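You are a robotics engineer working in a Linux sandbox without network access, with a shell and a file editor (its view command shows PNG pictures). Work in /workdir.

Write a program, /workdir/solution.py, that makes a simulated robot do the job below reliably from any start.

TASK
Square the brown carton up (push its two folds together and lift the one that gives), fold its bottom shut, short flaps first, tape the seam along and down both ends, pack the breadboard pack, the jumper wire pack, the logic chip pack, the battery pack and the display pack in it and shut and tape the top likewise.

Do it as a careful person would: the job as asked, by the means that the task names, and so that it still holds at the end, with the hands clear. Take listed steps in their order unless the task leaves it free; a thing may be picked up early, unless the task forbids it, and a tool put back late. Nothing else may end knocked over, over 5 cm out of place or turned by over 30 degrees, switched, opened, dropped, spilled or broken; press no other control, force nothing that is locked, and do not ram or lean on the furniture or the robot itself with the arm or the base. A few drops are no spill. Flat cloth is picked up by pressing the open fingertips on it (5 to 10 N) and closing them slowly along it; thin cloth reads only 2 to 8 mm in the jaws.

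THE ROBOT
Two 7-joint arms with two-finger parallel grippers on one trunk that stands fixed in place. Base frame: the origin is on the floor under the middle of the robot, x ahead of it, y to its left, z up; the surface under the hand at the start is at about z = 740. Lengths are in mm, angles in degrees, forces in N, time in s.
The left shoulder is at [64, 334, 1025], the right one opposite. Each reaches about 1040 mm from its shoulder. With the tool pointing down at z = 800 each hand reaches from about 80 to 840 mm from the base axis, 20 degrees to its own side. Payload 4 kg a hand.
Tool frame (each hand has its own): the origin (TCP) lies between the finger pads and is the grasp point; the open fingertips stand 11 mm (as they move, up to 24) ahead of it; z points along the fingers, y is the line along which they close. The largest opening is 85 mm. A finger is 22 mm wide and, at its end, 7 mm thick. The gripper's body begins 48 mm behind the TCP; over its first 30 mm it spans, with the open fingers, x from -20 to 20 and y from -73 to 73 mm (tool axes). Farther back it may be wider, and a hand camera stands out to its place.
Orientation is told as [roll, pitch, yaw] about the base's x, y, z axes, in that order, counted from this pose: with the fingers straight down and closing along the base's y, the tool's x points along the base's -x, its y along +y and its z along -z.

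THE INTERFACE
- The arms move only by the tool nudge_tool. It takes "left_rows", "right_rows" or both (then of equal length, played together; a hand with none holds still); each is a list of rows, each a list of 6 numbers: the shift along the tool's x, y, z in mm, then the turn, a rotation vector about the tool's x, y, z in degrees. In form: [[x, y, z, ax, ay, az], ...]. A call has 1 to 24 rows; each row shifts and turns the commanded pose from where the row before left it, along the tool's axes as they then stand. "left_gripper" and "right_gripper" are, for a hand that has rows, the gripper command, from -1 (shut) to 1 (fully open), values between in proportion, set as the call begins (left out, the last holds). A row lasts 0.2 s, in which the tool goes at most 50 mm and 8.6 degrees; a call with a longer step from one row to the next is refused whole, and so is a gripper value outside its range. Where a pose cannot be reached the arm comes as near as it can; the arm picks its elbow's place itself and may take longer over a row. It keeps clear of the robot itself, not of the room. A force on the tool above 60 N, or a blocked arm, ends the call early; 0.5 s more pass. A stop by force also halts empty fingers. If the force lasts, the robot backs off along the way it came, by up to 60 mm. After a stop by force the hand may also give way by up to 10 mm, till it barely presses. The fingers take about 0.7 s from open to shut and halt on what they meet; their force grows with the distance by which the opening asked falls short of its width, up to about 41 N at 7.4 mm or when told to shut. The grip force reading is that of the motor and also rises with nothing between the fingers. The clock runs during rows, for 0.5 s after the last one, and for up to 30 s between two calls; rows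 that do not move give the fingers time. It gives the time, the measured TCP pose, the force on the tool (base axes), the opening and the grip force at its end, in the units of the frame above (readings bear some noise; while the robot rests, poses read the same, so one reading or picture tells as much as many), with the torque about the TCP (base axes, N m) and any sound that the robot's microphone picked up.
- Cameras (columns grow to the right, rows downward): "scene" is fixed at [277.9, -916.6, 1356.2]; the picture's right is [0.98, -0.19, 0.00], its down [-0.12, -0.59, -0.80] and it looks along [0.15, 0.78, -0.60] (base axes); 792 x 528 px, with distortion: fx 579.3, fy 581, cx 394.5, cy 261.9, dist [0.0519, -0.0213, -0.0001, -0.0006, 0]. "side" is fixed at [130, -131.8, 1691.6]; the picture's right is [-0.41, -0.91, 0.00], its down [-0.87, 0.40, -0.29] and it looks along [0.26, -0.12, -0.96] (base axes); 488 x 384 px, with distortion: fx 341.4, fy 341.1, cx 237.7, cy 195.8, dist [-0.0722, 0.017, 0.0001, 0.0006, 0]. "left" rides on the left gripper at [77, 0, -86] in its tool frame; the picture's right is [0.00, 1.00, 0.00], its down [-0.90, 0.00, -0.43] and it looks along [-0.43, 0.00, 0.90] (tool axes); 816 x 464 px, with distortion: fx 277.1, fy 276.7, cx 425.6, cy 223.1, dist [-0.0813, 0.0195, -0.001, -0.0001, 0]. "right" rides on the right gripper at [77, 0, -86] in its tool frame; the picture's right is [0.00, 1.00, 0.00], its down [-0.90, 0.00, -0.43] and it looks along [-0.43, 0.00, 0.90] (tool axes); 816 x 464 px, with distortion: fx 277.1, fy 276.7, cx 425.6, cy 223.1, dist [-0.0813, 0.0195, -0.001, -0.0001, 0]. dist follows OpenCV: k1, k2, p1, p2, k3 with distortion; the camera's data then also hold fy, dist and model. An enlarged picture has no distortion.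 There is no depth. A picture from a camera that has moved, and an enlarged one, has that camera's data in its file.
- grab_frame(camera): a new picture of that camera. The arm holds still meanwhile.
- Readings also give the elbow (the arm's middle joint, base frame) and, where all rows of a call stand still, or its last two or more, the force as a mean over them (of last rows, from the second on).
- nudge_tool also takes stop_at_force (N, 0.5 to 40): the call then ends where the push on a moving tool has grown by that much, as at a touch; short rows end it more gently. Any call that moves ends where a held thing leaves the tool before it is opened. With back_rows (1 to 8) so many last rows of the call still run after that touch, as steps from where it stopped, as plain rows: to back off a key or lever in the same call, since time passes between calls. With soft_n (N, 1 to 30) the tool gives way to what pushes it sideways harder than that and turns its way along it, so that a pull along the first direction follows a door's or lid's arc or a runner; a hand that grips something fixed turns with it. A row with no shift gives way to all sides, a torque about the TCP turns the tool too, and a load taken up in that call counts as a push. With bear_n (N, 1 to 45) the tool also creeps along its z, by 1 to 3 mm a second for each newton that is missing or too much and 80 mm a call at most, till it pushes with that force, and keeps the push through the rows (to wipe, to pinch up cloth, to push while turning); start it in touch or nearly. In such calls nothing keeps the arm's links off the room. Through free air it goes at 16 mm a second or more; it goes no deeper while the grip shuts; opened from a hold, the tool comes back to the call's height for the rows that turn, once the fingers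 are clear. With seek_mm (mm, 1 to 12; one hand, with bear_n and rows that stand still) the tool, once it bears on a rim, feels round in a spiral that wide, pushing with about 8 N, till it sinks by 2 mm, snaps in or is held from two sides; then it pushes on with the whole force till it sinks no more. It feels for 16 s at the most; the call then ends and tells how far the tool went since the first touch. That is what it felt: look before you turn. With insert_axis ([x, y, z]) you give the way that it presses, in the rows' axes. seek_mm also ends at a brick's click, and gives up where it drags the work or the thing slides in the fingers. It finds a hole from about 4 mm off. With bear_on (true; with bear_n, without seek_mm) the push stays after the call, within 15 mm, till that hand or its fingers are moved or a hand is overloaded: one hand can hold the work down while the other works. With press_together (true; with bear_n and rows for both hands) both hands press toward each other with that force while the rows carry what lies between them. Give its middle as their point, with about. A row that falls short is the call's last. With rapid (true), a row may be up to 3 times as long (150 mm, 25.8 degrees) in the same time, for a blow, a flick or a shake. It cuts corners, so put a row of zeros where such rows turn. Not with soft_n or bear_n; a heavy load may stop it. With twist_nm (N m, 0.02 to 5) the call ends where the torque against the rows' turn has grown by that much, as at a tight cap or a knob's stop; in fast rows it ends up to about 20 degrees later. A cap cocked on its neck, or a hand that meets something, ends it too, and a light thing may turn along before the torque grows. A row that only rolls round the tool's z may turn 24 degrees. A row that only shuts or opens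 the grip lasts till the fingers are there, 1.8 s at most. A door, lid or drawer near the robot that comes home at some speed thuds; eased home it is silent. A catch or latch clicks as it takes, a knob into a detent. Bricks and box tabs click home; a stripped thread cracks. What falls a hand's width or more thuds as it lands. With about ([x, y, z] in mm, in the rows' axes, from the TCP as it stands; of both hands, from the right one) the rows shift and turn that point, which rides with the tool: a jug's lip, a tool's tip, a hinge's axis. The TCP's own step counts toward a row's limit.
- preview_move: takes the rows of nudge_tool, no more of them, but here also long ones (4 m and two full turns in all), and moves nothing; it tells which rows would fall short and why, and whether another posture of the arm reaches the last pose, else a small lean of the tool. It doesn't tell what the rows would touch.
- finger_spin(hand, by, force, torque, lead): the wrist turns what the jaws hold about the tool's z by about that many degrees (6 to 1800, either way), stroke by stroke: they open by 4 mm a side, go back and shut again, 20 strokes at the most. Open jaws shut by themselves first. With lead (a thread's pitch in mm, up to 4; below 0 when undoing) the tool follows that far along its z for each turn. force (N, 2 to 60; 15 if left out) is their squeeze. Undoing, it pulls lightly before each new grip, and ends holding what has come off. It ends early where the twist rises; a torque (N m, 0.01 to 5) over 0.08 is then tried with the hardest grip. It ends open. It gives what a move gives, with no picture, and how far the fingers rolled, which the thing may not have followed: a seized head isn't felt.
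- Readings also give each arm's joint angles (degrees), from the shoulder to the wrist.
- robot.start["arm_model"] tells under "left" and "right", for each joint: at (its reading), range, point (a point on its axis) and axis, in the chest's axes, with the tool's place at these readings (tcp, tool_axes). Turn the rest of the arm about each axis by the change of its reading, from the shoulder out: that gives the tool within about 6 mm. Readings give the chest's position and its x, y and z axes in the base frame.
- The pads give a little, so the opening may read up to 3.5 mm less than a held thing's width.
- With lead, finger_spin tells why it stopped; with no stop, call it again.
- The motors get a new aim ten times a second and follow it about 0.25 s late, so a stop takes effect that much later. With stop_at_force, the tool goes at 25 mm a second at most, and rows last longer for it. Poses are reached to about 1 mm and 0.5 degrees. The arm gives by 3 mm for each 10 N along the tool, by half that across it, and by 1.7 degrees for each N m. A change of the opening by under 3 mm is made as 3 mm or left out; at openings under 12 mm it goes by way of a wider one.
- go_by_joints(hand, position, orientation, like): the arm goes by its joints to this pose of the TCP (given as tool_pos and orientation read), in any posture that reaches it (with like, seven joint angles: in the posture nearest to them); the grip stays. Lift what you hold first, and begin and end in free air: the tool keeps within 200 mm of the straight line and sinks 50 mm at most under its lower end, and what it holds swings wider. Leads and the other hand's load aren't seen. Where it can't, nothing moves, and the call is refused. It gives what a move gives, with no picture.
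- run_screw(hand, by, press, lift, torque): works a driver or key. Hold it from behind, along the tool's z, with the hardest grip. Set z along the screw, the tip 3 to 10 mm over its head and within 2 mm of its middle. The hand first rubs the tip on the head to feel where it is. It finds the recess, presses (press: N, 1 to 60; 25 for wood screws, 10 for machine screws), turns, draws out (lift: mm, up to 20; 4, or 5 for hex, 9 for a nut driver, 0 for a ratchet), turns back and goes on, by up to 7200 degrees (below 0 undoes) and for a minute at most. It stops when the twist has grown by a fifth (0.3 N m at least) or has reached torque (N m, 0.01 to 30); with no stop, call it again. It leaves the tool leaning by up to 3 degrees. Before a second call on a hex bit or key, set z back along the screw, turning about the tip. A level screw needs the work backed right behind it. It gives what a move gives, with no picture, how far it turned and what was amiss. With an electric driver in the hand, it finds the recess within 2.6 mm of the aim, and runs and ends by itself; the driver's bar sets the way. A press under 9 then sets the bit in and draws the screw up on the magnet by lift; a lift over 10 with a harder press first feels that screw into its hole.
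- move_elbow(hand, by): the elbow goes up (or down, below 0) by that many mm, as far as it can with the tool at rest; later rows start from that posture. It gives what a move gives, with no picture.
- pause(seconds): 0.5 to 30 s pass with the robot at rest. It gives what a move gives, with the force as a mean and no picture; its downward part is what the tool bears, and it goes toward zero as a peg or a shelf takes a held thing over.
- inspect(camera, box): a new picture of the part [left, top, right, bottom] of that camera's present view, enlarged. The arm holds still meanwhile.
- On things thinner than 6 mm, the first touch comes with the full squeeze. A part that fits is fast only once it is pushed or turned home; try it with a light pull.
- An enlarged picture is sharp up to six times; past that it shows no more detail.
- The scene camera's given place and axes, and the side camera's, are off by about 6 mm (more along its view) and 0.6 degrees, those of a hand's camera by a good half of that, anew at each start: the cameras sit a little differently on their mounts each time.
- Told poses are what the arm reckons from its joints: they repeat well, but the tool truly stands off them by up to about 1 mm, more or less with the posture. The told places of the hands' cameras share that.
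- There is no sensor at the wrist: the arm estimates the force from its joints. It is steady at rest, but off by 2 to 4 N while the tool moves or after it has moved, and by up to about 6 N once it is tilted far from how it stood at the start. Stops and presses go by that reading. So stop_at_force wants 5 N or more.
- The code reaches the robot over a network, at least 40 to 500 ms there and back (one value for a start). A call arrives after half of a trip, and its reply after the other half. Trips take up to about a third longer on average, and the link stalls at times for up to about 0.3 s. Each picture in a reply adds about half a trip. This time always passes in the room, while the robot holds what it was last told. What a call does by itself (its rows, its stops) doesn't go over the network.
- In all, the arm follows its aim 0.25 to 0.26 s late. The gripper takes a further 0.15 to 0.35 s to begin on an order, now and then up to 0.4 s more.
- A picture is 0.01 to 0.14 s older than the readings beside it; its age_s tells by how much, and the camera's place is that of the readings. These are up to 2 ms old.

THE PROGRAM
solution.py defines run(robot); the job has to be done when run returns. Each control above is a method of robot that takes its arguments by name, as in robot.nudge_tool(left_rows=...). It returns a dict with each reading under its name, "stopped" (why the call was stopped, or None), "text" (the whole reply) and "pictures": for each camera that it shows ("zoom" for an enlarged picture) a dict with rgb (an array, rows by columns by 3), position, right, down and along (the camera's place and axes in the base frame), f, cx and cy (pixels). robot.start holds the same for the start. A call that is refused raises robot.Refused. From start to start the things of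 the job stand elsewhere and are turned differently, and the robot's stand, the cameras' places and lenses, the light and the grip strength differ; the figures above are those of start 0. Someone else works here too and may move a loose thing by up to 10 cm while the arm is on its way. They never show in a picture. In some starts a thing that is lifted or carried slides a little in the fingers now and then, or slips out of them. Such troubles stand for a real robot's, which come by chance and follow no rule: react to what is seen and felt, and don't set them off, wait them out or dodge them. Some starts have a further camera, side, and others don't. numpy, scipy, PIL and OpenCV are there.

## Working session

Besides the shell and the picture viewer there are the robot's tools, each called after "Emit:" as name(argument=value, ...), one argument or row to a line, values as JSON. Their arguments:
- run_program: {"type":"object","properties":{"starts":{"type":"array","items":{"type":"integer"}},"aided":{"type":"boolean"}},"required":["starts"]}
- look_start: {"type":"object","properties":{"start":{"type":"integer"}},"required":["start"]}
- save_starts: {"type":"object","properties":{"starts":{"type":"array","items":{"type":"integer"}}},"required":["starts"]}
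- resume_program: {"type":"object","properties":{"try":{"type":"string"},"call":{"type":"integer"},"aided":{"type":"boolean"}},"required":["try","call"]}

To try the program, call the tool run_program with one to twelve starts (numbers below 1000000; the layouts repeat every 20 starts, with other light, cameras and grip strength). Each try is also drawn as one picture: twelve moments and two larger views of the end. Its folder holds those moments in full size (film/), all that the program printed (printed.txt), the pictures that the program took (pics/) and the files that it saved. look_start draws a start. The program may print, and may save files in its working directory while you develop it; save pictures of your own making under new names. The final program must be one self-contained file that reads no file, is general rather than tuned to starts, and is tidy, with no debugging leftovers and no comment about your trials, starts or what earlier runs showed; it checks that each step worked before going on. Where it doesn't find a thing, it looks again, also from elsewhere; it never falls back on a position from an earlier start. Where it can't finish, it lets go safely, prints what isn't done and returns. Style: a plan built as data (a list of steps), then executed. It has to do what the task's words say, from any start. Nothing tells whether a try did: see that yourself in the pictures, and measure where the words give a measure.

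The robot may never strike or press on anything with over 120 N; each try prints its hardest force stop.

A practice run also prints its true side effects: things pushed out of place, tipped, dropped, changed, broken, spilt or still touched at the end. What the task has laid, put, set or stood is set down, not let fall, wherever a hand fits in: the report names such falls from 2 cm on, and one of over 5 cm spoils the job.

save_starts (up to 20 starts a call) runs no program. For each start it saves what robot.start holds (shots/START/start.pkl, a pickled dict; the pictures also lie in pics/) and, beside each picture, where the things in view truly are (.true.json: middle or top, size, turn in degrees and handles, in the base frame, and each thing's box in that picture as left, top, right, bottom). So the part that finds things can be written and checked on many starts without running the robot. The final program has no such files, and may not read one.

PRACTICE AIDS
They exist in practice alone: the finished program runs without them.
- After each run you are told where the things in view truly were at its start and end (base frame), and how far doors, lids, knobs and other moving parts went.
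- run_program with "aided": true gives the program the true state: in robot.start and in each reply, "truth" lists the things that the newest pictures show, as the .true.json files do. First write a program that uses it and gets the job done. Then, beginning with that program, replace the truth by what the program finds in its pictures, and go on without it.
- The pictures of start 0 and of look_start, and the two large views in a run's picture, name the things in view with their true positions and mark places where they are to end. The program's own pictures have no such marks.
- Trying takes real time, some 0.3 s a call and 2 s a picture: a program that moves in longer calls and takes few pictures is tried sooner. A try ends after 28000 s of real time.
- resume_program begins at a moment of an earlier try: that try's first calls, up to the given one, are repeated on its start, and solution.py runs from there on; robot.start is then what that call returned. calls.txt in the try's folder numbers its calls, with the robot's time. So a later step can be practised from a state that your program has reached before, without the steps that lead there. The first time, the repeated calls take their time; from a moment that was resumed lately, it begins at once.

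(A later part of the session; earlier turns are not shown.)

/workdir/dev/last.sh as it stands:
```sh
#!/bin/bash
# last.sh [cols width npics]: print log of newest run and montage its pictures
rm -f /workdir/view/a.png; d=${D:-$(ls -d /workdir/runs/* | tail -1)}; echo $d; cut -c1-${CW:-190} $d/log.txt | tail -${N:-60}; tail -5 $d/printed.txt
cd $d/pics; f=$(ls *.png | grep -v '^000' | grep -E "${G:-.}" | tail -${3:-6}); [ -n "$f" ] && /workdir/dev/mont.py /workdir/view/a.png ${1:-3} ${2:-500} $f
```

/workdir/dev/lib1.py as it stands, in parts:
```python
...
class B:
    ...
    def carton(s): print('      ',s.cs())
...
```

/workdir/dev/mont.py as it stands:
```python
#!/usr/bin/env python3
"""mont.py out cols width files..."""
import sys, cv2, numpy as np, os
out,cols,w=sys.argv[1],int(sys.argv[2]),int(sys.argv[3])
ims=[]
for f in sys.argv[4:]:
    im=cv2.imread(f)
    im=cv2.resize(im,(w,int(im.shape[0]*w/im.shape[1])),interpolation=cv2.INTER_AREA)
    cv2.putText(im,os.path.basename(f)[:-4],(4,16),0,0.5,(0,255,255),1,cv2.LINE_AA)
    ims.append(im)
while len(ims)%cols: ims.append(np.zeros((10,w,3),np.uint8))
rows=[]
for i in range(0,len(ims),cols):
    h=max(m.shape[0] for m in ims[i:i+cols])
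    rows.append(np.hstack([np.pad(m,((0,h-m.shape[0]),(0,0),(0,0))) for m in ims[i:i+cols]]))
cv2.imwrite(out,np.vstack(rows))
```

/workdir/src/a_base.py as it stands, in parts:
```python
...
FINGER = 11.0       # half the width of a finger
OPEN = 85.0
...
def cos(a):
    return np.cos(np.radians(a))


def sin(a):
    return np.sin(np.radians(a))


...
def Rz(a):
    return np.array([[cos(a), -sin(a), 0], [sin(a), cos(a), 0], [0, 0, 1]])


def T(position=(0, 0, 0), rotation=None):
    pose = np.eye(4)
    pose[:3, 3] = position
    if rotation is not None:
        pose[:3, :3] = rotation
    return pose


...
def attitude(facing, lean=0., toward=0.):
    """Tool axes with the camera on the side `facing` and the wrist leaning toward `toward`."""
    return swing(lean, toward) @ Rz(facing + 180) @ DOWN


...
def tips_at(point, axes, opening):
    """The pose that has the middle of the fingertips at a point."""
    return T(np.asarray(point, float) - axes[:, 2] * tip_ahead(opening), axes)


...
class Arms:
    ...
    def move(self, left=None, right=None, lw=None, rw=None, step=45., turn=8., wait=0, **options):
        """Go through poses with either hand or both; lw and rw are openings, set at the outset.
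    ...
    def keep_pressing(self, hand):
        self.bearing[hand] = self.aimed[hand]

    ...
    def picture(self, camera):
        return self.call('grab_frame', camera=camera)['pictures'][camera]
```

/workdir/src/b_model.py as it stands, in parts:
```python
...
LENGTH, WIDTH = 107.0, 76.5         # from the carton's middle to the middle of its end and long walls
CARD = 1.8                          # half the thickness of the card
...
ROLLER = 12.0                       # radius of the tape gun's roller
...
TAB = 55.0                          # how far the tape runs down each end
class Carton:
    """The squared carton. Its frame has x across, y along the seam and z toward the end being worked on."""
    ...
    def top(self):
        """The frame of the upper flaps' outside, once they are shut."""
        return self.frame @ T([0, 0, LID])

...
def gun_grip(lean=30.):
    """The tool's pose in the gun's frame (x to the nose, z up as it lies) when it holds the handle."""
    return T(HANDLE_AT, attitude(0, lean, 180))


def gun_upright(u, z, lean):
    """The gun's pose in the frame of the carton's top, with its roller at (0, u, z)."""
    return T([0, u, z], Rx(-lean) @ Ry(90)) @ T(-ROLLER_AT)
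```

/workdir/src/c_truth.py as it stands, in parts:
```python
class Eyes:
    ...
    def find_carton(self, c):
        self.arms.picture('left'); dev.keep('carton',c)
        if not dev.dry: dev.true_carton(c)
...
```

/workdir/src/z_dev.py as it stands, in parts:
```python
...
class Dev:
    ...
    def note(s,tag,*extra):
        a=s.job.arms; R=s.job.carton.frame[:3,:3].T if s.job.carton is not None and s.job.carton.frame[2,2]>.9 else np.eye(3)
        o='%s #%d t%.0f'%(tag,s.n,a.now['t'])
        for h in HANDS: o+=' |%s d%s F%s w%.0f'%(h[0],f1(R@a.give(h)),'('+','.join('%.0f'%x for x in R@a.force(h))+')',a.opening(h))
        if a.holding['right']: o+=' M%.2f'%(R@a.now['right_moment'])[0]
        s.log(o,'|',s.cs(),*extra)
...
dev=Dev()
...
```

View /workdir/view/a.png

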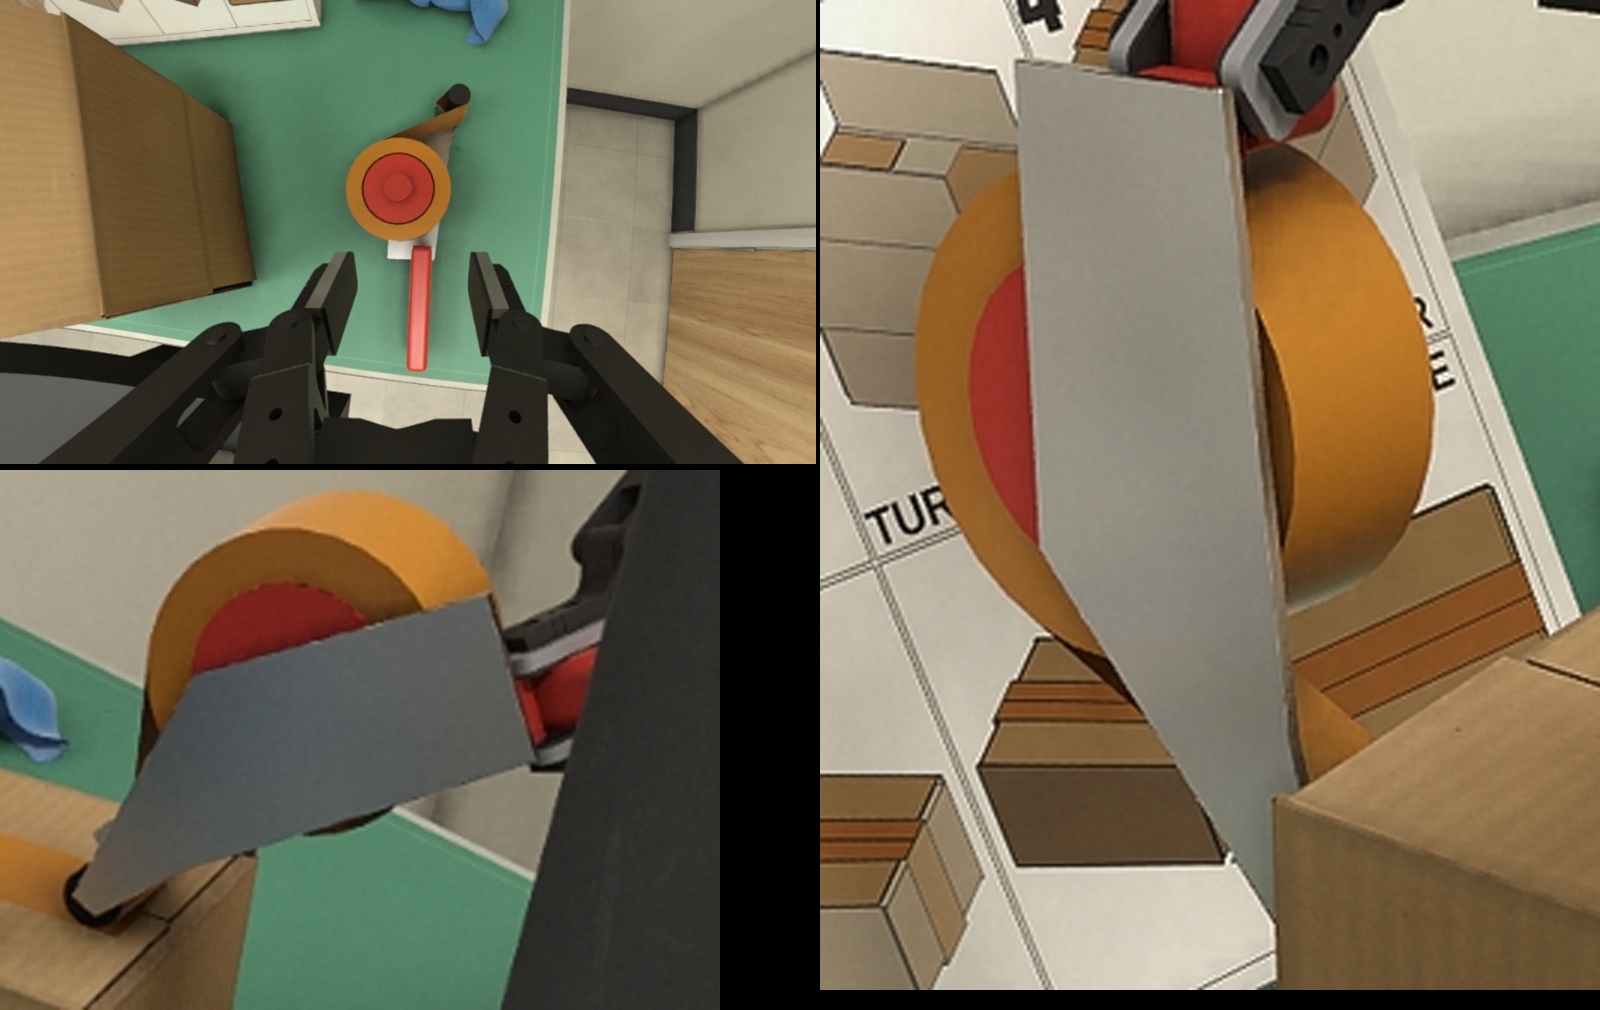

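```bash
cd /workdir && sed -n 1,200p dev/kin2.py; grep -n "def sols" -A22 dev/lib1.py; grep -n "def gun_at" -A8 dev/lib1.py;  grep -n "def grip" -A5 dev/lib1.py; cat dev/col.py
```

```text
import numpy as np
from lib1 import *
from builtins import print
import kin
L1,L2,L3=421.,314.5,309.5
SH={'left':np.array([60,330,1025.]),'right':np.array([60,-330,1025.])}
SG={'left':np.array([-1,1,1,1,1,1,1]),'right':np.array([1,1,-1,1,-1,1,-1])}
LIM=kin.LIM
def chain(h,q):
    q=np.array(q)*SG[h]; return Rz(q[0])@Ry(q[1])@Rz(q[2])@Ry(q[3])@Rz(q[4])@Ry(q[5])@Rz(q[6])
RT={h:chain(h,kin.M[h]['at']).T@np.array(kin.M[h]['tool_axes']).T for h in SH}
RT={h:np.round(RT[h]) for h in RT}
SW=np.radians(np.arange(-120,121,5.))
def wrap(a): return (a+180)%360-180
def sols(h,P):
    """array [swivel, flip(2), 7], elbow positions; None if out of reach"""
    W=P[:3,3]-L3*P[:3,2]; d=W-SH[h]; D=np.linalg.norm(d)
    c4=(D*D-L1*L1-L2*L2)/(2*L1*L2)
    if abs(c4)>1: return None
    q4=np.degrees(np.arccos(c4)); n=d/D; up=np.array([0,0,1.])-n*n[2]; up/=np.linalg.norm(up); sd=np.cross(n,up)
    a=(L1*L1-L2*L2+D*D)/(2*D); r=np.sqrt(L1*L1-a*a)
    E=a*n+r*(np.cos(SW)[:,None]*up+np.sin(SW)[:,None]*sd); u=E/L1; f=(d-E)/L2
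    y=np.cross(u,f); y/=np.linalg.norm(y,axis=1,keepdims=True)
    q1=np.arctan2(u[:,1],u[:,0]); q2=np.arccos(u[:,2]); y2=np.stack([-np.sin(q1),np.cos(q1),0*q1],1)
    q3=np.arctan2(np.sum(np.cross(y2,y)*u,1),np.sum(y2*y,1))
    R4=np.stack([np.cross(y,f),y,f],2); Mx=np.transpose(R4,(0,2,1))@(P[:3,:3]@RT[h].T)
    q6=np.arccos(np.clip(Mx[:,2,2],-1,1)); q5=np.arctan2(Mx[:,1,2],Mx[:,0,2]); q7=np.arctan2(Mx[:,2,1],-Mx[:,2,0])
    Q=np.degrees(np.stack([q1,q2,q3,0*q1+np.radians(q4),q5,q6,q7],1))
    Q2=Q.copy(); Q2[:,4]+=180; Q2[:,5]*=-1; Q2[:,6]+=180
    return wrap(np.stack([Q,Q2],1)*SG[h]),E+SH[h],W
def margin(h,P,flip=None,roll=True):
    s=sols(h,P)
    if s is None: return -99,None
    Q,E,W=s; m=np.minimum(Q-LIM[:,0],LIM[:,1]-Q)
    if not roll: m=m[:,:,:6]
    m=m.min(2); m=np.minimum(m,((E[:,2]-860)/5)[:,None])
    if flip is not None: m[:,1-flip]=-99
    i=np.unravel_index(m.argmax(),m.shape); return m[i],Q[i]
if __name__=='__main__':
    print(RT)
    for h in SH: print(margin(h,kin.fk(h,kin.M[h]['at'])[0]))
49:def sols(h,P):
50-    """array [swivel, flip(2), 7], elbow positions; None if out of reach"""
51-    W=P[:3,3]-L3*P[:3,2]; d=W-SH[h]; D=np.linalg.norm(d)
52-    c4=(D*D-L1*L1-L2*L2)/(2*L1*L2)
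53-    if abs(c4)>1: return None
54-    q4=np.degrees(np.arccos(c4)); n=d/D; up=np.array([0,0,1.])-n*n[2]; up/=np.linalg.norm(up); sd=np.cross(n,up)
55-    a=(L1*L1-L2*L2+D*D)/(2*D); r=np.sqrt(L1*L1-a*a)
56-    E=a*n+r*(np.cos(SW)[:,None]*up+np.sin(SW)[:,None]*sd); u=E/L1; f=(d-E)/L2
57-    y=np.cross(u,f); y/=np.linalg.norm(y,axis=1,keepdims=True)
58-    q1=np.arctan2(u[:,1],u[:,0]); q2=np.arccos(u[:,2]); y2=np.stack([-np.sin(q1),np.cos(q1),0*q1],1)
59-    q3=np.arctan2(np.sum(np.cross(y2,y)*u,1),np.sum(y2*y,1))
60-    R4=np.stack([np.cross(y,f),y,f],2); Mx=np.transpose(R4,(0,2,1))@(P[:3,:3]@RT[h].T)
61-    q6=np.arccos(np.clip(Mx[:,2,2],-1,1)); q5=np.arctan2(Mx[:,1,2],Mx[:,0,2]); q7=np.arctan2(Mx[:,2,1],-Mx[:,2,0])
62-    Q=np.degrees(np.stack([q1,q2,q3,0*q1+np.radians(q4),q5,q6,q7],1))
63-    Q2=Q.copy(); Q2[:,4]+=180; Q2[:,5]*=-1; Q2[:,6]+=180
64-    return wrap(np.stack([Q,Q2],1)*SG[h]),E+SH[h],W
65-def margin(h,P,flip=None,roll=True):
66-    s=sols(h,P)
67-    if s is None: return -99,None
68-    Q,E,W=s; m=np.minimum(Q-LIM[:,0],LIM[:,1]-Q)
69-    if not roll: m=m[:,:,:6]
70-    m=m.min(2); m=np.minimum(m,((E[:,2]-860)/5)[:,None])
71-    if flip is not None: m[:,1-flip]=-99
39:def gun_at(roller,theta,psi):
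40-    Rg=Rz(psi)@Rx(-theta)@np.array([[0,0,1],[0,1,0],[-1,0,0.]])
41-    return T(roller,Rg)@T([-141.5,51.5,0])
42-L1,L2,L3=421.,314.5,309.5
43-SH={'left':np.array([60,330,1025.]),'right':np.array([60,-330,1025.])}
44-SG={'left':np.array([-1,1,1,1,1,1,1]),'right':np.array([1,1,-1,1,-1,1,-1])}
45-LIM=np.array([[-175,175],[-126,126],[-175,175],[2,145],[-175,175],[-117,117],[-175,175.]])
46-RT={h:np.diag([-1.,-1,1]) for h in SH}
47-SW=np.radians(np.arange(-120,121,5.))
38:def grip(beta,gx=-70): return T([gx,-19,0],Ry(-beta)@Rz(180)@R0)
39-def gun_at(roller,theta,psi):
40-    Rg=Rz(psi)@Rx(-theta)@np.array([[0,0,1],[0,1,0],[-1,0,0.]])
41-    return T(roller,Rg)@T([-141.5,51.5,0])
42-L1,L2,L3=421.,314.5,309.5
43-SH={'left':np.array([60,330,1025.]),'right':np.array([60,-330,1025.])}
"""sphere models"""
from lib1 import *
def hand(w):
    S=[]; a=tip_ahead(w)
    for s in (1,-1):
        for z in (a-5,a-15,a-25):
            for x in (-6,6): S.append((x,s*(w/2+4),z,5))
        o=63+(75-63)*w/85
        for t in (0,.33,.66,1):
            for x in (-10,10): S.append((x,s*((w/2+12)*(1-t)+(o-10)*t),-22-48*t,10))
    for z in (-75,-100,-130): S.append((0,0,z,38))
    for y in (-8,8):
        for z in (-98,-115): S.append((-44,y,z,13))
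    S.append((84,0,-102,22)); S.append((55,0,-110,12))
    for y in (-25,25): S.append((60,y,-155,25))
    for z in (-170,-205,-240,-275,-309): S.append((0,0,z,47))
    return np.array(S,float)
def gun():
    S=[]
    for a in range(0,360,30):
        for z in (-14,14): S.append((37+40*cos(a),7+40*sin(a),z,15))
    for z in (-16,0,14): S.append((141.5,-51.5,z,12.5))
    for t in (.25,.5,.75): S.append((141.5-70*t,-51.5+25*t,-20,10))
    for x in range(-140,-30,20): S.append((x,-19,0,14))
    return np.array(S,float)
def put(S,P): return np.c_[S[:,:3]@P[:3,:3].T+P[:3,3],S[:,3]]
def limb(a,b,r,n=7): return np.array([list(a+(b-a)*t)+[r] for t in np.linspace(0,1,n)])
def gap(A,B):
    d=np.linalg.norm(A[:,None,:3]-B[None,:,:3],axis=2)-A[:,None,3]-B[None,:,3]; i,j=np.unravel_index(d.argmin(),d.shape); return d[i,j],A[i,:3],B[j,:3]
def arm(h,P,q,w):
    sg=SG[h]; a,b=np.radians(q[0]*sg[0]),np.radians(q[1]*sg[1]); E=SH[h]+L1*np.array([np.cos(a)*np.sin(b),np.sin(a)*np.sin(b),np.cos(b)]); W=P[:3,3]-L3*P[:3,2]
    return np.vstack([put(hand(w),P),limb(W,E,48),limb(E,SH[h],52)])
```

```bash
cd /workdir && cat > dev/m2.py <<'EOF'
def main(job):
    a=job.arms
    job.carton=Carton(T([389.8,-232.5,861],Rz(-70))); top=job.carton.top(); a.holding['right']=22
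    def straddle(height):
        axes = attitude(55, 25, 235)
        return top @ tips_at(np.array([0, -55, height]) + FINGER * axes[:, 0], axes, OPEN)
    def gun(u, z, lean, x=0):
        return top @ T([x, 0, 0]) @ gun_upright(u, z, lean) @ gun_grip(31)
    end = LENGTH + CARD + ROLLER
    a.move(left=straddle(-15),step=5); a.keep_pressing('left'); dev.note('str')
    a.move(right=[gun(0, 30, -10, 140), gun(end, 30, -5, 10), gun(end + 20, 0, 0)])
    for th,p in ((8,16),(18,7),(22,7),(26,7),(30,7)):
        a.sounds=[]
        try:
            a.move(right=gun(end+12,-TAB,th),step=25); dev.note('free%d'%th,a.now['right_joint angles'])
            a.move(right=gun(end-p,-TAB,th),step=6,wait=6); dev.note(' p%d'%p)
            a.move(right=gun(end-p,-5,th),step=10,wait=2); dev.note(' rolled')
        except Trouble as e: dev.note('trouble',e)
        if a.sounds: break
    a.move(right=[gun(end+15,-5,18),gun(end+15,40,0),gun(end+15,130,-5),gun(0,130,-5,150)],step=35); dev.note(' up')
    a.move(left=[straddle(10)],step=10)
    a.move(left=[straddle(100),top@tips_at([0,90,130],attitude(90,0),OPEN)]); a.picture('left')
EOF
./build dev/m2.py
```

```text
(no output)
```

Emit:
resume_program(
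  try="032_start17",
  call=119,
  aided=true,
)

```text
start 17: the program ran to its end; ended at 312 s after 20 calls; force stops 0; side effects: tape gun is still touched; picture: runs/034_start17/film.png
truly, at the start (base frame, mm): brown carton middle [382.0, -163.0, 742.0], turned -77.0 degrees; breadboard pack middle [479.0, 35.0, 753.0], turned 83.0 degrees; brown carton inside top [344.0, -172.0, 818.0], turned -77.0 degrees; jumper wire pack middle [499.0, 118.0, 758.0], turned 83.0 degrees; logic chip pack middle [365.0, 47.0, 756.0], turned 83.0 degrees; battery pack middle [397.0, 128.0, 757.0], turned 83.0 degrees; display pack middle [306.0, 138.0, 755.0], turned 83.0 degrees; brown carton back wall middle [417.0, -309.0, 751.0], turned to 178.0 degrees (shut 90.0, open 0.0); brown carton back top flap middle [498.0, -289.0, 751.0], turned to 0.0 degrees (shut 90.0, open 0.0); brown carton back bottom flap middle [335.0, -328.0, 751.0], turned to 0.0 degrees (shut 90.0, open 0.0); red tape gun middle [405.0, -512.0, 769.0], turned 7.0 degrees; brown carton front top flap middle [464.0, -144.0, 742.0], turned to 0.0 degrees (shut 90.0, open 0.0); black goods tray middle [405.0, 84.0, 746.0], turned 83.0 degrees; brown carton left wall middle [375.0, -134.0, 748.0], turned to 2.0 degrees (shut 90.0, open 0.0); brown carton left top flap middle [453.0, -115.0, 748.0], turned to 0.0 degrees (shut 90.0, open 0.0); brown carton front bottom flap middle [301.0, -182.0, 742.0], turned to 0.0 degrees (shut 90.0, open 0.0)
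truly, at the end (base frame, mm): brown carton middle [364.0, -158.0, 861.0], turned -161.0 degrees; breadboard pack middle [484.0, 16.0, 753.0], turned 83.0 degrees; brown carton inside top [389.0, -231.0, 901.0], turned -161.0 degrees; jumper wire pack middle [504.0, 99.0, 758.0], turned 83.0 degrees; logic chip pack middle [374.0, 10.0, 756.0], turned 83.0 degrees; battery pack middle [402.0, 109.0, 757.0], turned 83.0 degrees; display pack middle [312.0, 120.0, 755.0], turned 83.0 degrees; red tape gun middle [480.0, -360.0, 1172.0], turned 67.0 degrees; brown carton left bottom flap middle [452.0, -209.0, 904.0], turned to 88.5 degrees (shut 90.0, open 0.0); brown carton front bottom flap middle [374.0, -187.0, 930.0], turned to 53.0 degrees (shut 90.0, open 0.0); brown carton back bottom flap middle [400.0, -276.0, 930.0], turned to 53.0 degrees (shut 90.0, open 0.0); brown carton left wall middle [488.0, -197.0, 861.0], turned to 88.1 degrees (shut 90.0, open 0.0); brown carton right bottom flap middle [322.0, -255.0, 904.0], turned to 88.5 degrees (shut 90.0, open 0.0); brown carton back wall middle [409.0, -305.0, 861.0], turned to 91.9 degrees (shut 90.0, open 0.0); brown carton right wall middle [286.0, -266.0, 861.0], turned to 88.1 degrees (shut 90.0, open 0.0); brown carton left top flap middle [488.0, -197.0, 782.0], turned to -0.0 degrees (shut 90.0, open 0.0)
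truly, parts that move: brown carton back wall turns from 90 (shut) to 0 (open) degrees: 178 at the start, 91.6 to 178 on the way, 91.9 at the end; brown carton back top flap turns from 90 (shut) to 0 (open) degrees: 0 at the start, 0 to 0 on the way, 0 at the end; brown carton back bottom flap turns from 90 (shut) to 0 (open) degrees: 0 at the start, 0 to 90.3 on the way, 53 at the end; brown carton front top flap turns from 90 (shut) to 0 (open) degrees: 0 at the start, 0 to 0 on the way, 0 at the end; brown carton left wall turns from 90 (shut) to 0 (open) degrees: 2 at the start, 2 to 88.4 on the way, 88.1 at the end; brown carton left top flap turns from 90 (shut) to 0 (open) degrees: 0 at the start, 0 to 0 on the way, -0 at the end; brown carton front bottom flap turns from 90 (shut) to 0 (open) degrees: 0 at the start, 0 to 90.3 on the way, 53 at the end; brown carton right bottom flap turns from 90 (shut) to 0 (open) degrees: 89.9 at the start, 88.5 to 90 on the way, 88.5 at the end
```

```bash
cd /workdir; dev/last.sh 1 816 1
```

```text
/workdir/runs/034_start17
str #1 t266 |l d(1.2,1.8,12.4) F(-1,1,26) w87 |r d(-0.2,-0.2,0.1) F(0,2,-5) w22 M-0.65 | C(367,-160,861)y-160 t90 lw=88
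free8 #3 t272 |l d(1.1,2.0,12.3) F(-1,2,26) w87 |r d(1.1,1.3,-0.4) F(0,-1,-5) w22 M-0.07 | C(366,-160,861)y-160 t90 lw=88 [-22.3, 56.5, -38.9, 56.0, -24.0, 95.3, -80.2]
 p16 #4 t276 |l d(0.9,1.9,12.1) F(-1,1,26) w87 |r d(1.7,5.3,0.1) F(-1,7,-5) w22 M1.01 | C(365,-161,861)y-160 t90 lw=88
 rolled #5 t278 |l d(0.9,1.8,12.0) F(-2,1,26) w87 |r d(1.9,4.3,-0.4) F(-0,6,-7) w22 M1.04 | C(365,-161,861)y-160 t90 lw=88
free18 #6 t280 |l d(1.0,1.8,12.0) F(-1,1,25) w87 |r d(1.2,1.3,-1.5) F(0,1,-4) w22 M-0.10 | C(365,-161,861)y-160 t90 lw=88 [-14.1, 65.1, -34.6, 37.3, -25.0, 107.5, -92.3]
 p7 #7 t282 |l d(1.0,1.8,12.0) F(-1,1,26) w87 |r d(1.5,3.3,-0.1) F(-0,6,-5) w22 M0.41 | C(365,-161,861)y-160 t90 lw=88
 rolled #8 t285 |l d(1.0,1.7,12.0) F(-1,1,26) w87 |r d(1.6,2.9,-0.1) F(-1,5,-7) w22 M0.44 | C(365,-161,861)y-160 t90 lw=88
free22 #9 t286 |l d(1.1,1.7,12.0) F(-1,1,26) w87 |r d(1.0,1.4,-1.2) F(1,1,-5) w22 M-0.20 | C(365,-161,861)y-160 t90 lw=88 [-10.8, 69.3, -32.8, 28.2, -26.3, 113.0, -97.5]
 p7 #10 t290 |l d(1.1,1.7,12.0) F(-1,1,26) w87 |r d(1.4,3.6,0.1) F(0,4,-6) w22 M0.59 | C(365,-161,861)y-160 t90 lw=88
 rolled #11 t292 |l d(1.0,1.6,12.0) F(-1,1,26) w87 |r d(1.9,3.2,-0.4) F(1,5,-6) w22 M0.35 | C(365,-161,861)y-160 t90 lw=88
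free26 #12 t294 |l d(1.0,1.6,12.0) F(-1,1,26) w87 |r d(0.9,0.5,-2.3) F(-0,1,-4) w22 M-0.18 | C(365,-161,861)y-160 t90 lw=88 [-10.1, 78.3, -68.1, 17.2, 4.5, 117.2, -110.3]
 p7 #13 t297 |l d(1.1,1.6,12.0) F(-1,1,26) w87 |r d(1.9,3.6,-0.6) F(0,5,-5) w22 M0.70 | C(365,-161,861)y-160 t90 lw=88
 rolled #14 t299 |l d(1.1,1.5,12.0) F(-1,1,26) w87 |r d(1.3,3.3,-1.5) F(2,5,-5) w22 M0.61 | C(365,-161,861)y-160 t90 lw=88
  TXT#15 right hand out of reach, approached as far as the arm can: row 1 (row 1: joint 6 at its end (1 is at the shoulder); short by 11.0 mm and 1.0 degrees)
trouble #15 t300 |l d(0.0,0.0,0.0) F(-1,1,26) w88 |r d(0.0,0.0,0.0) F(0,4,-5) w22 M0.02 | C(365,-161,861)y-160 t90 lw=88 a pose was out of reach
 up #16 t305 |l d(2.1,1.1,11.6) F(-1,3,40) w88 |r d(-0.7,2.4,2.4) F(1,1,-6) w22 M-0.22 | C(365,-162,861)y-160 t90 lw=88
  TXT#18 stopped in row 3 (left hand): the held thing left the tool; the commanded pose is now the measured one
  TXT#19 left hand out of reach, approached as far as the arm can: row 6 (row 6: joint 4 at its end (1 is at the shoulder); short by 17.0 mm and 5.0 degrees)
TROUBLE a pose was out of reach eft=[straddle(100),top@tips_at([0,90,130],attitude(90,0),OPEN)]); a.picture('left')
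    ~~~~~~^^^^^^^^^^^^^^^^^^^^^^^^^^^^^^^^^^^^^^^^^^^^^^^^^^^^^^^^^^^^^^^^^^
  File "solution.py", line 237, in move
    return self.move(**rest, lw=lw, rw=rw, step=max(step, 20.), turn=8.3, **options)
           ~~~~~~~~~^^^^^^^^^^^^^^^^^^^^^^^^^^^^^^^^^^^^^^^^^^^^^^^^^^^^^^^^^^^^^^^^
  File "solution.py", line 233, in move
    raise Trouble('a pose was out of reach')
<run_path>.Trouble: a pose was out of reach

trouble #19 t311 |l d(0.0,0.0,0.0) F(-1,1,1) w85 |r d(0.0,0.0,-0.1) F(1,0,-6) w22 M-0.31 | C(364,-158,861)y-161 t90 bbf=53 fbf=53 lbf=88 lw=88 rbf=88 [54.0, 63.5, -44.6, 1.6, 46.2, 113.1, -7
```

```bash
cd /workdir && ls runs/025_start17/pics runs/029_start17/pics; D=runs/025_start17 G='zoom|right|side' N=1 dev/last.sh 2 780 6 >/dev/null;  cut -c1-200 runs/029_start17/log.txt | tail -30
```

```text
runs/025_start17/pics:
157_scene.json
157_scene.png
160_scene.json
160_scene.png
161_zoom.json
161_zoom.png
162_right.json
162_right.png
164_zoom.json
164_zoom.png
167_zoom.json
167_zoom.png
168_right.json
168_right.png
169_side.json
169_side.png

runs/029_start17/pics:
156_scene.json
156_scene.png
159_scene.json
159_scene.png
160_zoom.json
160_zoom.png
163_right.json
163_right.png
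166_zoom.json
166_zoom.png
170_zoom.json
170_zoom.png
172_zoom.json
172_zoom.png
173_right.json
173_right.png
177_zoom.json
177_zoom.png
181_right.json
181_right.png
183_zoom.json
183_zoom.png
184_side.json
184_side.png
186_right.json
186_right.png
[[  -0.1    0.     1.  -133.1]
 [  -0.    -1.    -0.   -18.5]
 [   1.    -0.     0.1    5.4]
 [   0.     0.     0.     1. ]]
hold #2 t287 |l d(1.4,0.9,10.5) F(2.8,3.6,21.4) w86 |r d(0.5,0.5,0.4) F(2.5,-0.6,-3.9) w22 | C(320,-219,861) y-98 t90 bbf=90 fbf=87 lw=92
wall #3 t289 |l d(1.2,0.8,10.5) F(2.6,3.5,21.7) w86 |r d(0.8,1.3,1.0) F(1.8,2.8,-4.0) w22 | C(320,-219,861) y-98 t90 bbf=90 fbf=87 lw=92
up #6 t292 |l d(1.2,0.7,10.5) F(2.7,3.3,21.6) w86 |r d(1.2,1.3,0.9) F(3.0,3.7,-4.8) w22 | C(320,-219,861) y-98 t90 bbf=90 fbf=87 lw=92
  TXT heard: rip
corner #7 t296 |l d(0.6,0.5,10.4) F(2.3,3.2,21.7) w86 |r d(0.0,0.7,2.6) F(2.5,0.5,1.7) w22 | C(320,-219,861) y-98 t90 bbf=90 fbf=90 lw=92
anchor #10 t300 |l d(-1.1,0.5,10.2) F(-0.8,4.0,21.8) w86 |r d(0.3,0.8,2.3) F(2.1,-0.3,-0.4) w22 | C(322,-219,861) y-98 t90 bbf=90 fbf=90 ftf=3 lw=92
  TXT heard: rip
  TXT heard: snap
end #13 t311 |l d(-0.7,0.2,10.2) F(-0.3,3.5,22.1) w86 |r d(1.8,0.2,2.5) F(0.3,0.1,-2.1) w22 | C(323,-220,861) y-98 t90 bbf=90 fbf=90 ftf=3 lw=92
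[-48.9, 23.2, -1.4, 73.7, -33.0, 108.8, 39.4]
down #15 t317 |l d(2.1,6.4,9.4) F(-0.6,12.2,22.2) w87 |r d(-1.2,-14.4,12.8) F(-2.3,-27.2,22.4) w31 | C(324,-210,861) y-94 t90 bbf=90 fbf=90 ftf=2 lw=92
[-57.0, 38.5, -1.0, 71.6, -35.0, 110.1, 50.6] [1.21, 0.07, 0.25]
tilt #18 t323 |l d(1.8,5.3,9.3) F(1.1,10.7,21.4) w87 |r d(1.6,0.5,7.6) F(0.4,-0.5,10.0) w36 | C(323,-210,861) y-94 t90 bbf=90 fbf=90 ftf=2 lw=92
off #19 t324 |l d(1.8,5.2,9.3) F(0.6,11.3,22.0) w87 |r d(1.8,2.7,6.9) F(-0.4,1.0,7.4) w36 | C(323,-210,861) y-94 t90 bbf=90 fbf=90 ftf=2 lw=92
  OFF right [  5.6  -2.  -18.3   5.6   0.8  -0. ]
off #21 t328 |l d(1.7,5.2,9.3) F(1.0,10.6,21.4) w87 |r d(4.4,1.7,18.6) F(0.3,-3.1,28.3) w50 | C(323,-210,861) y-94 t90 bbf=90 fbf=90 ftf=2 lw=92
  TXT heard: thud
  TXT stopped in row 7 (right hand): the held thing left the tool; the commanded pose is now the measured one
off #23 t332 |l d(1.8,3.5,10.6) F(-0.1,2.3,1.7) w86 |r d(-0.6,-1.2,0.2) F(1.1,-0.1,-1.6) w0 | C(324,-212,861) y-94 t90 bbf=90 fbf=90 ftf=2 lw=92
free #25 t335 |l d(-0.4,2.7,12.6) F(0.7,1.2,-0.6) w85 |r d(-0.5,-0.7,0.0) F(0.8,0.5,-1.1) w0 | C(324,-212,861) y-94 t90 bbf=90 fbf=90 ftf=2 lw=92
      gun None []
```

View /workdir/view/a.png

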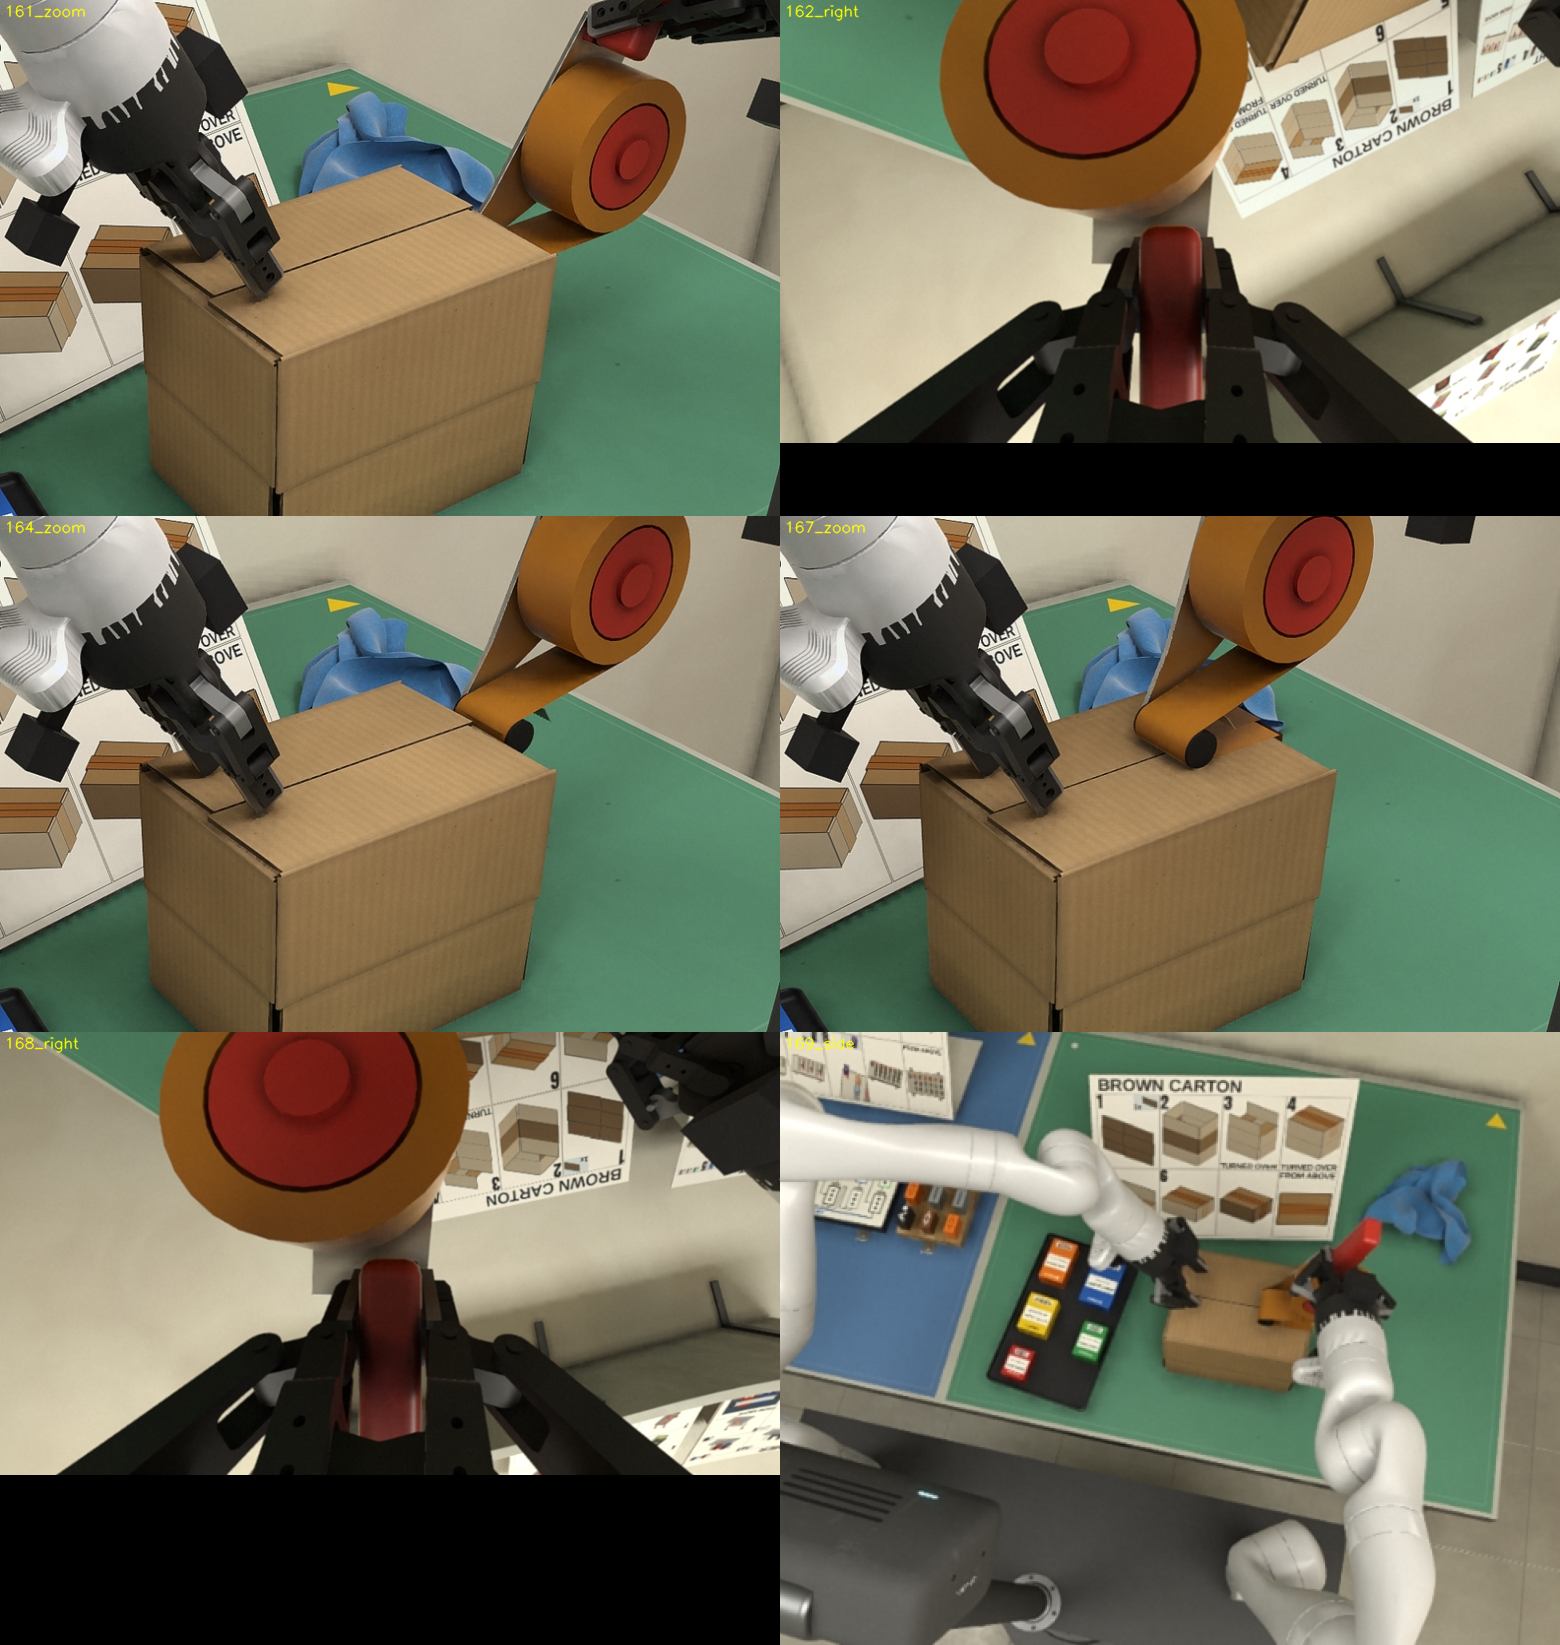

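```bash
cd /workdir && cat > dev/m2.py <<'EOF'
def main(job):
    a=job.arms
    job.carton=Carton(T([389.8,-232.5,861],Rz(-70))); top=job.carton.top(); a.holding['right']=22
    def straddle(height):
        axes = attitude(55, 25, 235)
        return top @ tips_at(np.array([0, -55, height]) + FINGER * axes[:, 0], axes, OPEN)
    def gun(u, z, lean, x=0):
        return top @ T([x, 0, 0]) @ gun_upright(u, z, lean) @ gun_grip(31)
    end = LENGTH + CARD + ROLLER
    a.move(left=straddle(-13),step=5); a.keep_pressing('left'); dev.note('str')
    a.move(right=[gun(0, 30, -10, 140), gun(end, 30, -5, 10), gun(end + 20, 0, 0),gun(end+10,-TAB,8)])
    a.move(right=gun(end-6,-TAB,8),step=6)
    top=top@T([0,-45,0])
    a.move(left=straddle(-13),right=gun(end-6,-TAB,8),step=6); a.keep_pressing('left'); dev.note('dragged')
    a.move(right=gun(end+14,-TAB,8),step=10)
    job.eyes.find_carton(job.carton); top=job.carton.top()
    for th,p in ((30,6),(36,6)):
        a.sounds=[]
        try:
            a.move(right=gun(end+8,-TAB,th),step=25); dev.note('free%d'%th,a.now['right_joint angles'])
            a.move(right=gun(end-p,-TAB,th),step=6,wait=3); dev.note(' p%d'%p)
            a.move(right=gun(end-p,-20,th),step=10,wait=2); dev.note(' rolled')
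        except Trouble as e: dev.note('trouble',e)
        if a.sounds: break
    if not a.sounds:
        a.move(right=[gun(end+8,-20,15),gun(end+8,25,10),gun(90,25,10)],step=25)
        a.move(right=gun(90,7,10),step=5); dev.note('top')
        a.move(right=gun(105,7,10),step=5); dev.note('back')
        a.move(right=[gun(108.8+7*sin(q),7*cos(q),10) for q in (0,30,60,90)],step=4); dev.note('corner')
        a.move(right=gun(end-6,-TAB,10),step=8); dev.note('down')
        a.move(right=gun(end-6,-15,10),step=8); dev.note('upagain')
    a.move(right=[gun(end+15,-5,18),gun(end+15,40,0),gun(end+15,130,-5),gun(0,130,-5,150)],step=35); dev.note(' up')
    a.move(left=[straddle(10)],step=10)
    a.move(left=[straddle(100),tips_at([480,0,950],attitude(260,30,80),OPEN)]); a.picture('left')
EOF
./build dev/m2.py
```

```text
(no output)
```

Emit:
resume_program(
  try="032_start17",
  call=119,
  aided=true,
)

```text
start 17: the program ran to its end; ended at 313 s after 23 calls; force stops 0; side effects: tape gun is still touched; picture: runs/035_start17/film.png
truly, at the start (base frame, mm): brown carton middle [382.0, -163.0, 742.0], turned -77.0 degrees; breadboard pack middle [479.0, 35.0, 753.0], turned 83.0 degrees; brown carton inside top [344.0, -172.0, 818.0], turned -77.0 degrees; jumper wire pack middle [499.0, 118.0, 758.0], turned 83.0 degrees; logic chip pack middle [365.0, 47.0, 756.0], turned 83.0 degrees; battery pack middle [397.0, 128.0, 757.0], turned 83.0 degrees; display pack middle [306.0, 138.0, 755.0], turned 83.0 degrees; brown carton back wall middle [417.0, -309.0, 751.0], turned to 178.0 degrees (shut 90.0, open 0.0); brown carton back top flap middle [498.0, -289.0, 751.0], turned to 0.0 degrees (shut 90.0, open 0.0); brown carton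 back bottom flap middle [335.0, -328.0, 751.0], turned to 0.0 degrees (shut 90.0, open 0.0); red tape gun middle [405.0, -512.0, 769.0], turned 7.0 degrees; brown carton front top flap middle [464.0, -144.0, 742.0], turned to 0.0 degrees (shut 90.0, open 0.0); black goods tray middle [405.0, 84.0, 746.0], turned 83.0 degrees; brown carton left wall middle [375.0, -134.0, 748.0], turned to 2.0 degrees (shut 90.0, open 0.0); brown carton left top flap middle [453.0, -115.0, 748.0], turned to 0.0 degrees (shut 90.0, open 0.0); brown carton front bottom flap middle [301.0, -182.0, 742.0], turned to 0.0 degrees (shut 90.0, open 0.0)
truly, at the end (base frame, mm): brown carton middle [323.0, -173.0, 861.0], turned -161.0 degrees; breadboard pack middle [484.0, 16.0, 753.0], turned 83.0 degrees; brown carton inside top [348.0, -246.0, 901.0], turned -161.0 degrees; jumper wire pack middle [504.0, 99.0, 758.0], turned 83.0 degrees; logic chip pack middle [374.0, 10.0, 756.0], turned 83.0 degrees; battery pack middle [402.0, 109.0, 757.0], turned 83.0 degrees; display pack middle [312.0, 120.0, 755.0], turned 83.0 degrees; red tape gun middle [438.0, -371.0, 1191.0], turned 47.0 degrees; black goods tray middle [410.0, 65.0, 746.0], turned 83.0 degrees; brown carton left wall middle [447.0, -212.0, 861.0], turned to 88.0 degrees (shut 90.0, open 0.0); brown carton left bottom flap middle [410.0, -223.0, 903.0], turned to 90.0 degrees (shut 90.0, open 0.0); brown carton front bottom flap middle [335.0, -210.0, 907.0], turned to 90.3 degrees (shut 90.0, open 0.0); brown carton left top flap middle [447.0, -212.0, 782.0], turned to -0.0 degrees (shut 90.0, open 0.0); carton leaflet middle [710.0, -141.0, 873.0], turned -79.0 degrees; brown carton front top flap middle [323.0,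 -175.0, 778.0], turned to 1.7 degrees (shut 90.0, open 0.0); brown carton back bottom flap middle [356.0, -284.0, 907.0], turned to 90.3 degrees (shut 90.0, open 0.0)
truly, parts that move: brown carton back wall turns from 90 (shut) to 0 (open) degrees: 178 at the start, 92 to 178 on the way, 92 at the end; brown carton back top flap turns from 90 (shut) to 0 (open) degrees: 0 at the start, 0 to 0 on the way, 0 at the end; brown carton back bottom flap turns from 90 (shut) to 0 (open) degrees: 0 at the start, 0 to 90.4 on the way, 90.3 at the end; brown carton front top flap turns from 90 (shut) to 0 (open) degrees: 0 at the start, 0 to 1.7 on the way, 1.7 at the end; brown carton left wall turns from 90 (shut) to 0 (open) degrees: 2 at the start, 2 to 88 on the way, 88 at the end; brown carton left top flap turns from 90 (shut) to 0 (open) degrees: 0 at the start, 0 to 0 on the way, -0 at the end; brown carton front bottom flap turns from 90 (shut) to 0 (open) degrees: 0 at the start, 0 to 90.4 on the way, 90.3 at the end; brown carton right bottom flap turns from 90 (shut) to 0 (open) degrees: 89.9 at the start, 89.9 to 90.8 on the way, 90 at the end
```

```bash
cd /workdir; dev/last.sh 1 816 1
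```

```text
/workdir/runs/035_start17
str #1 t266 |l d(0.9,1.9,10.4) F(-1,1,24) w87 |r d(-0.1,-0.1,0.1) F(0,2,-5) w22 M-0.65 | C(367,-159,861)y-160 t90 lw=88
dragged #4 t275 |l d(1.1,4.4,10.0) F(-1,6,24) w87 |r d(1.6,2.9,-0.1) F(0,4,-4) w22 M0.50 | C(325,-175,861)y-159 t90 lw=88
  carton #6 (349.8,-247.5,861.0) yaw -69.4 moved (-40.1,-15.0,0.0) 0.6 skew -1.9 flaps (90.3,90.3,90.0,90.0)
free30 #7 t279 |l d(0.9,4.4,10.0) F(-1,7,24) w87 |r d(1.6,0.4,-1.1) F(-0,1,-5) w22 M-0.29 | C(325,-175,861)y-159 t90 lw=88 [-12.1, 69.1, -32.9, 33.7, -25.3, 113.4, -101.1]
 p6 #8 t281 |l d(0.9,4.4,10.0) F(-1,6,24) w87 |r d(1.8,3.0,-0.5) F(-1,4,-6) w22 M0.35 | C(325,-175,861)y-159 t90 lw=88
 rolled #9 t283 |l d(0.9,4.3,10.0) F(-1,6,24) w87 |r d(2.0,3.3,-0.5) F(1,4,-5) w22 M0.47 | C(325,-175,861)y-159 t90 lw=88
free36 #10 t286 |l d(0.9,4.3,10.0) F(-1,6,24) w87 |r d(2.9,1.0,-0.6) F(-0,1,-5) w22 M0.03 | C(325,-175,861)y-159 t90 lw=88 [-12.6, 81.5, -77.7, 22.5, 12.2, 117.1, -119.3]
 p6 #11 t288 |l d(0.9,4.2,10.0) F(-1,6,24) w87 |r d(1.7,3.0,-0.6) F(0,5,-5) w22 M0.58 | C(325,-175,861)y-159 t90 lw=88
  TXT#12 right hand out of reach, approached as far as the arm can: row 4 (row 4: joint 6 at its end (1 is at the shoulder); short by 6.0 mm and 1.0 degrees)
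trouble #12 t290 |l d(0.0,0.0,0.0) F(-1,6,24) w87 |r d(0.0,0.0,0.0) F(-0,4,-6) w22 M0.45 | C(325,-175,861)y-160 t90 lw=88 a pose was out of reach
top #14 t294 |l d(2.0,3.7,9.9) F(-1,9,36) w87 |r d(-0.9,0.3,4.7) F(-0,2,4) w22 M-0.64 | C(325,-175,861)y-160 t90 lw=88
back #15 t295 |l d(1.9,3.6,9.9) F(-1,9,36) w87 |r d(-0.8,-0.6,3.5) F(-0,-0,2) w22 M-0.94 | C(325,-175,861)y-160 t90 lw=88
corner #16 t297 |l d(1.8,3.6,9.9) F(-1,9,36) w87 |r d(-1.5,-0.8,8.4) F(-0,1,11) w22 M-1.15 | C(325,-175,861)y-160 t90 lw=88
down #17 t300 |l d(1.7,3.4,9.9) F(-1,9,36) w87 |r d(-2.4,-1.9,11.6) F(1,3,18) w39 M-2.90 | C(325,-175,861)y-160 t90 lw=88
  TXT#18 heard: rip
upagain #18 t302 |l d(1.8,3.4,9.9) F(-1,9,36) w87 |r d(-1.1,-1.1,2.7) F(0,-1,1) w27 M-0.82 | C(325,-175,861)y-160 t90 lw=88
  TXT#19 heard: rip, snap
 up #19 t305 |l d(1.8,3.3,9.9) F(-2,9,37) w88 |r d(-0.3,2.2,4.0) F(-0,1,-6) w22 M-0.36 | C(325,-175,861)y-160 t90 lw=88
  TXT#21 stopped in row 3 (left hand): the held thing left the tool; the commanded pose is now the measured one
```

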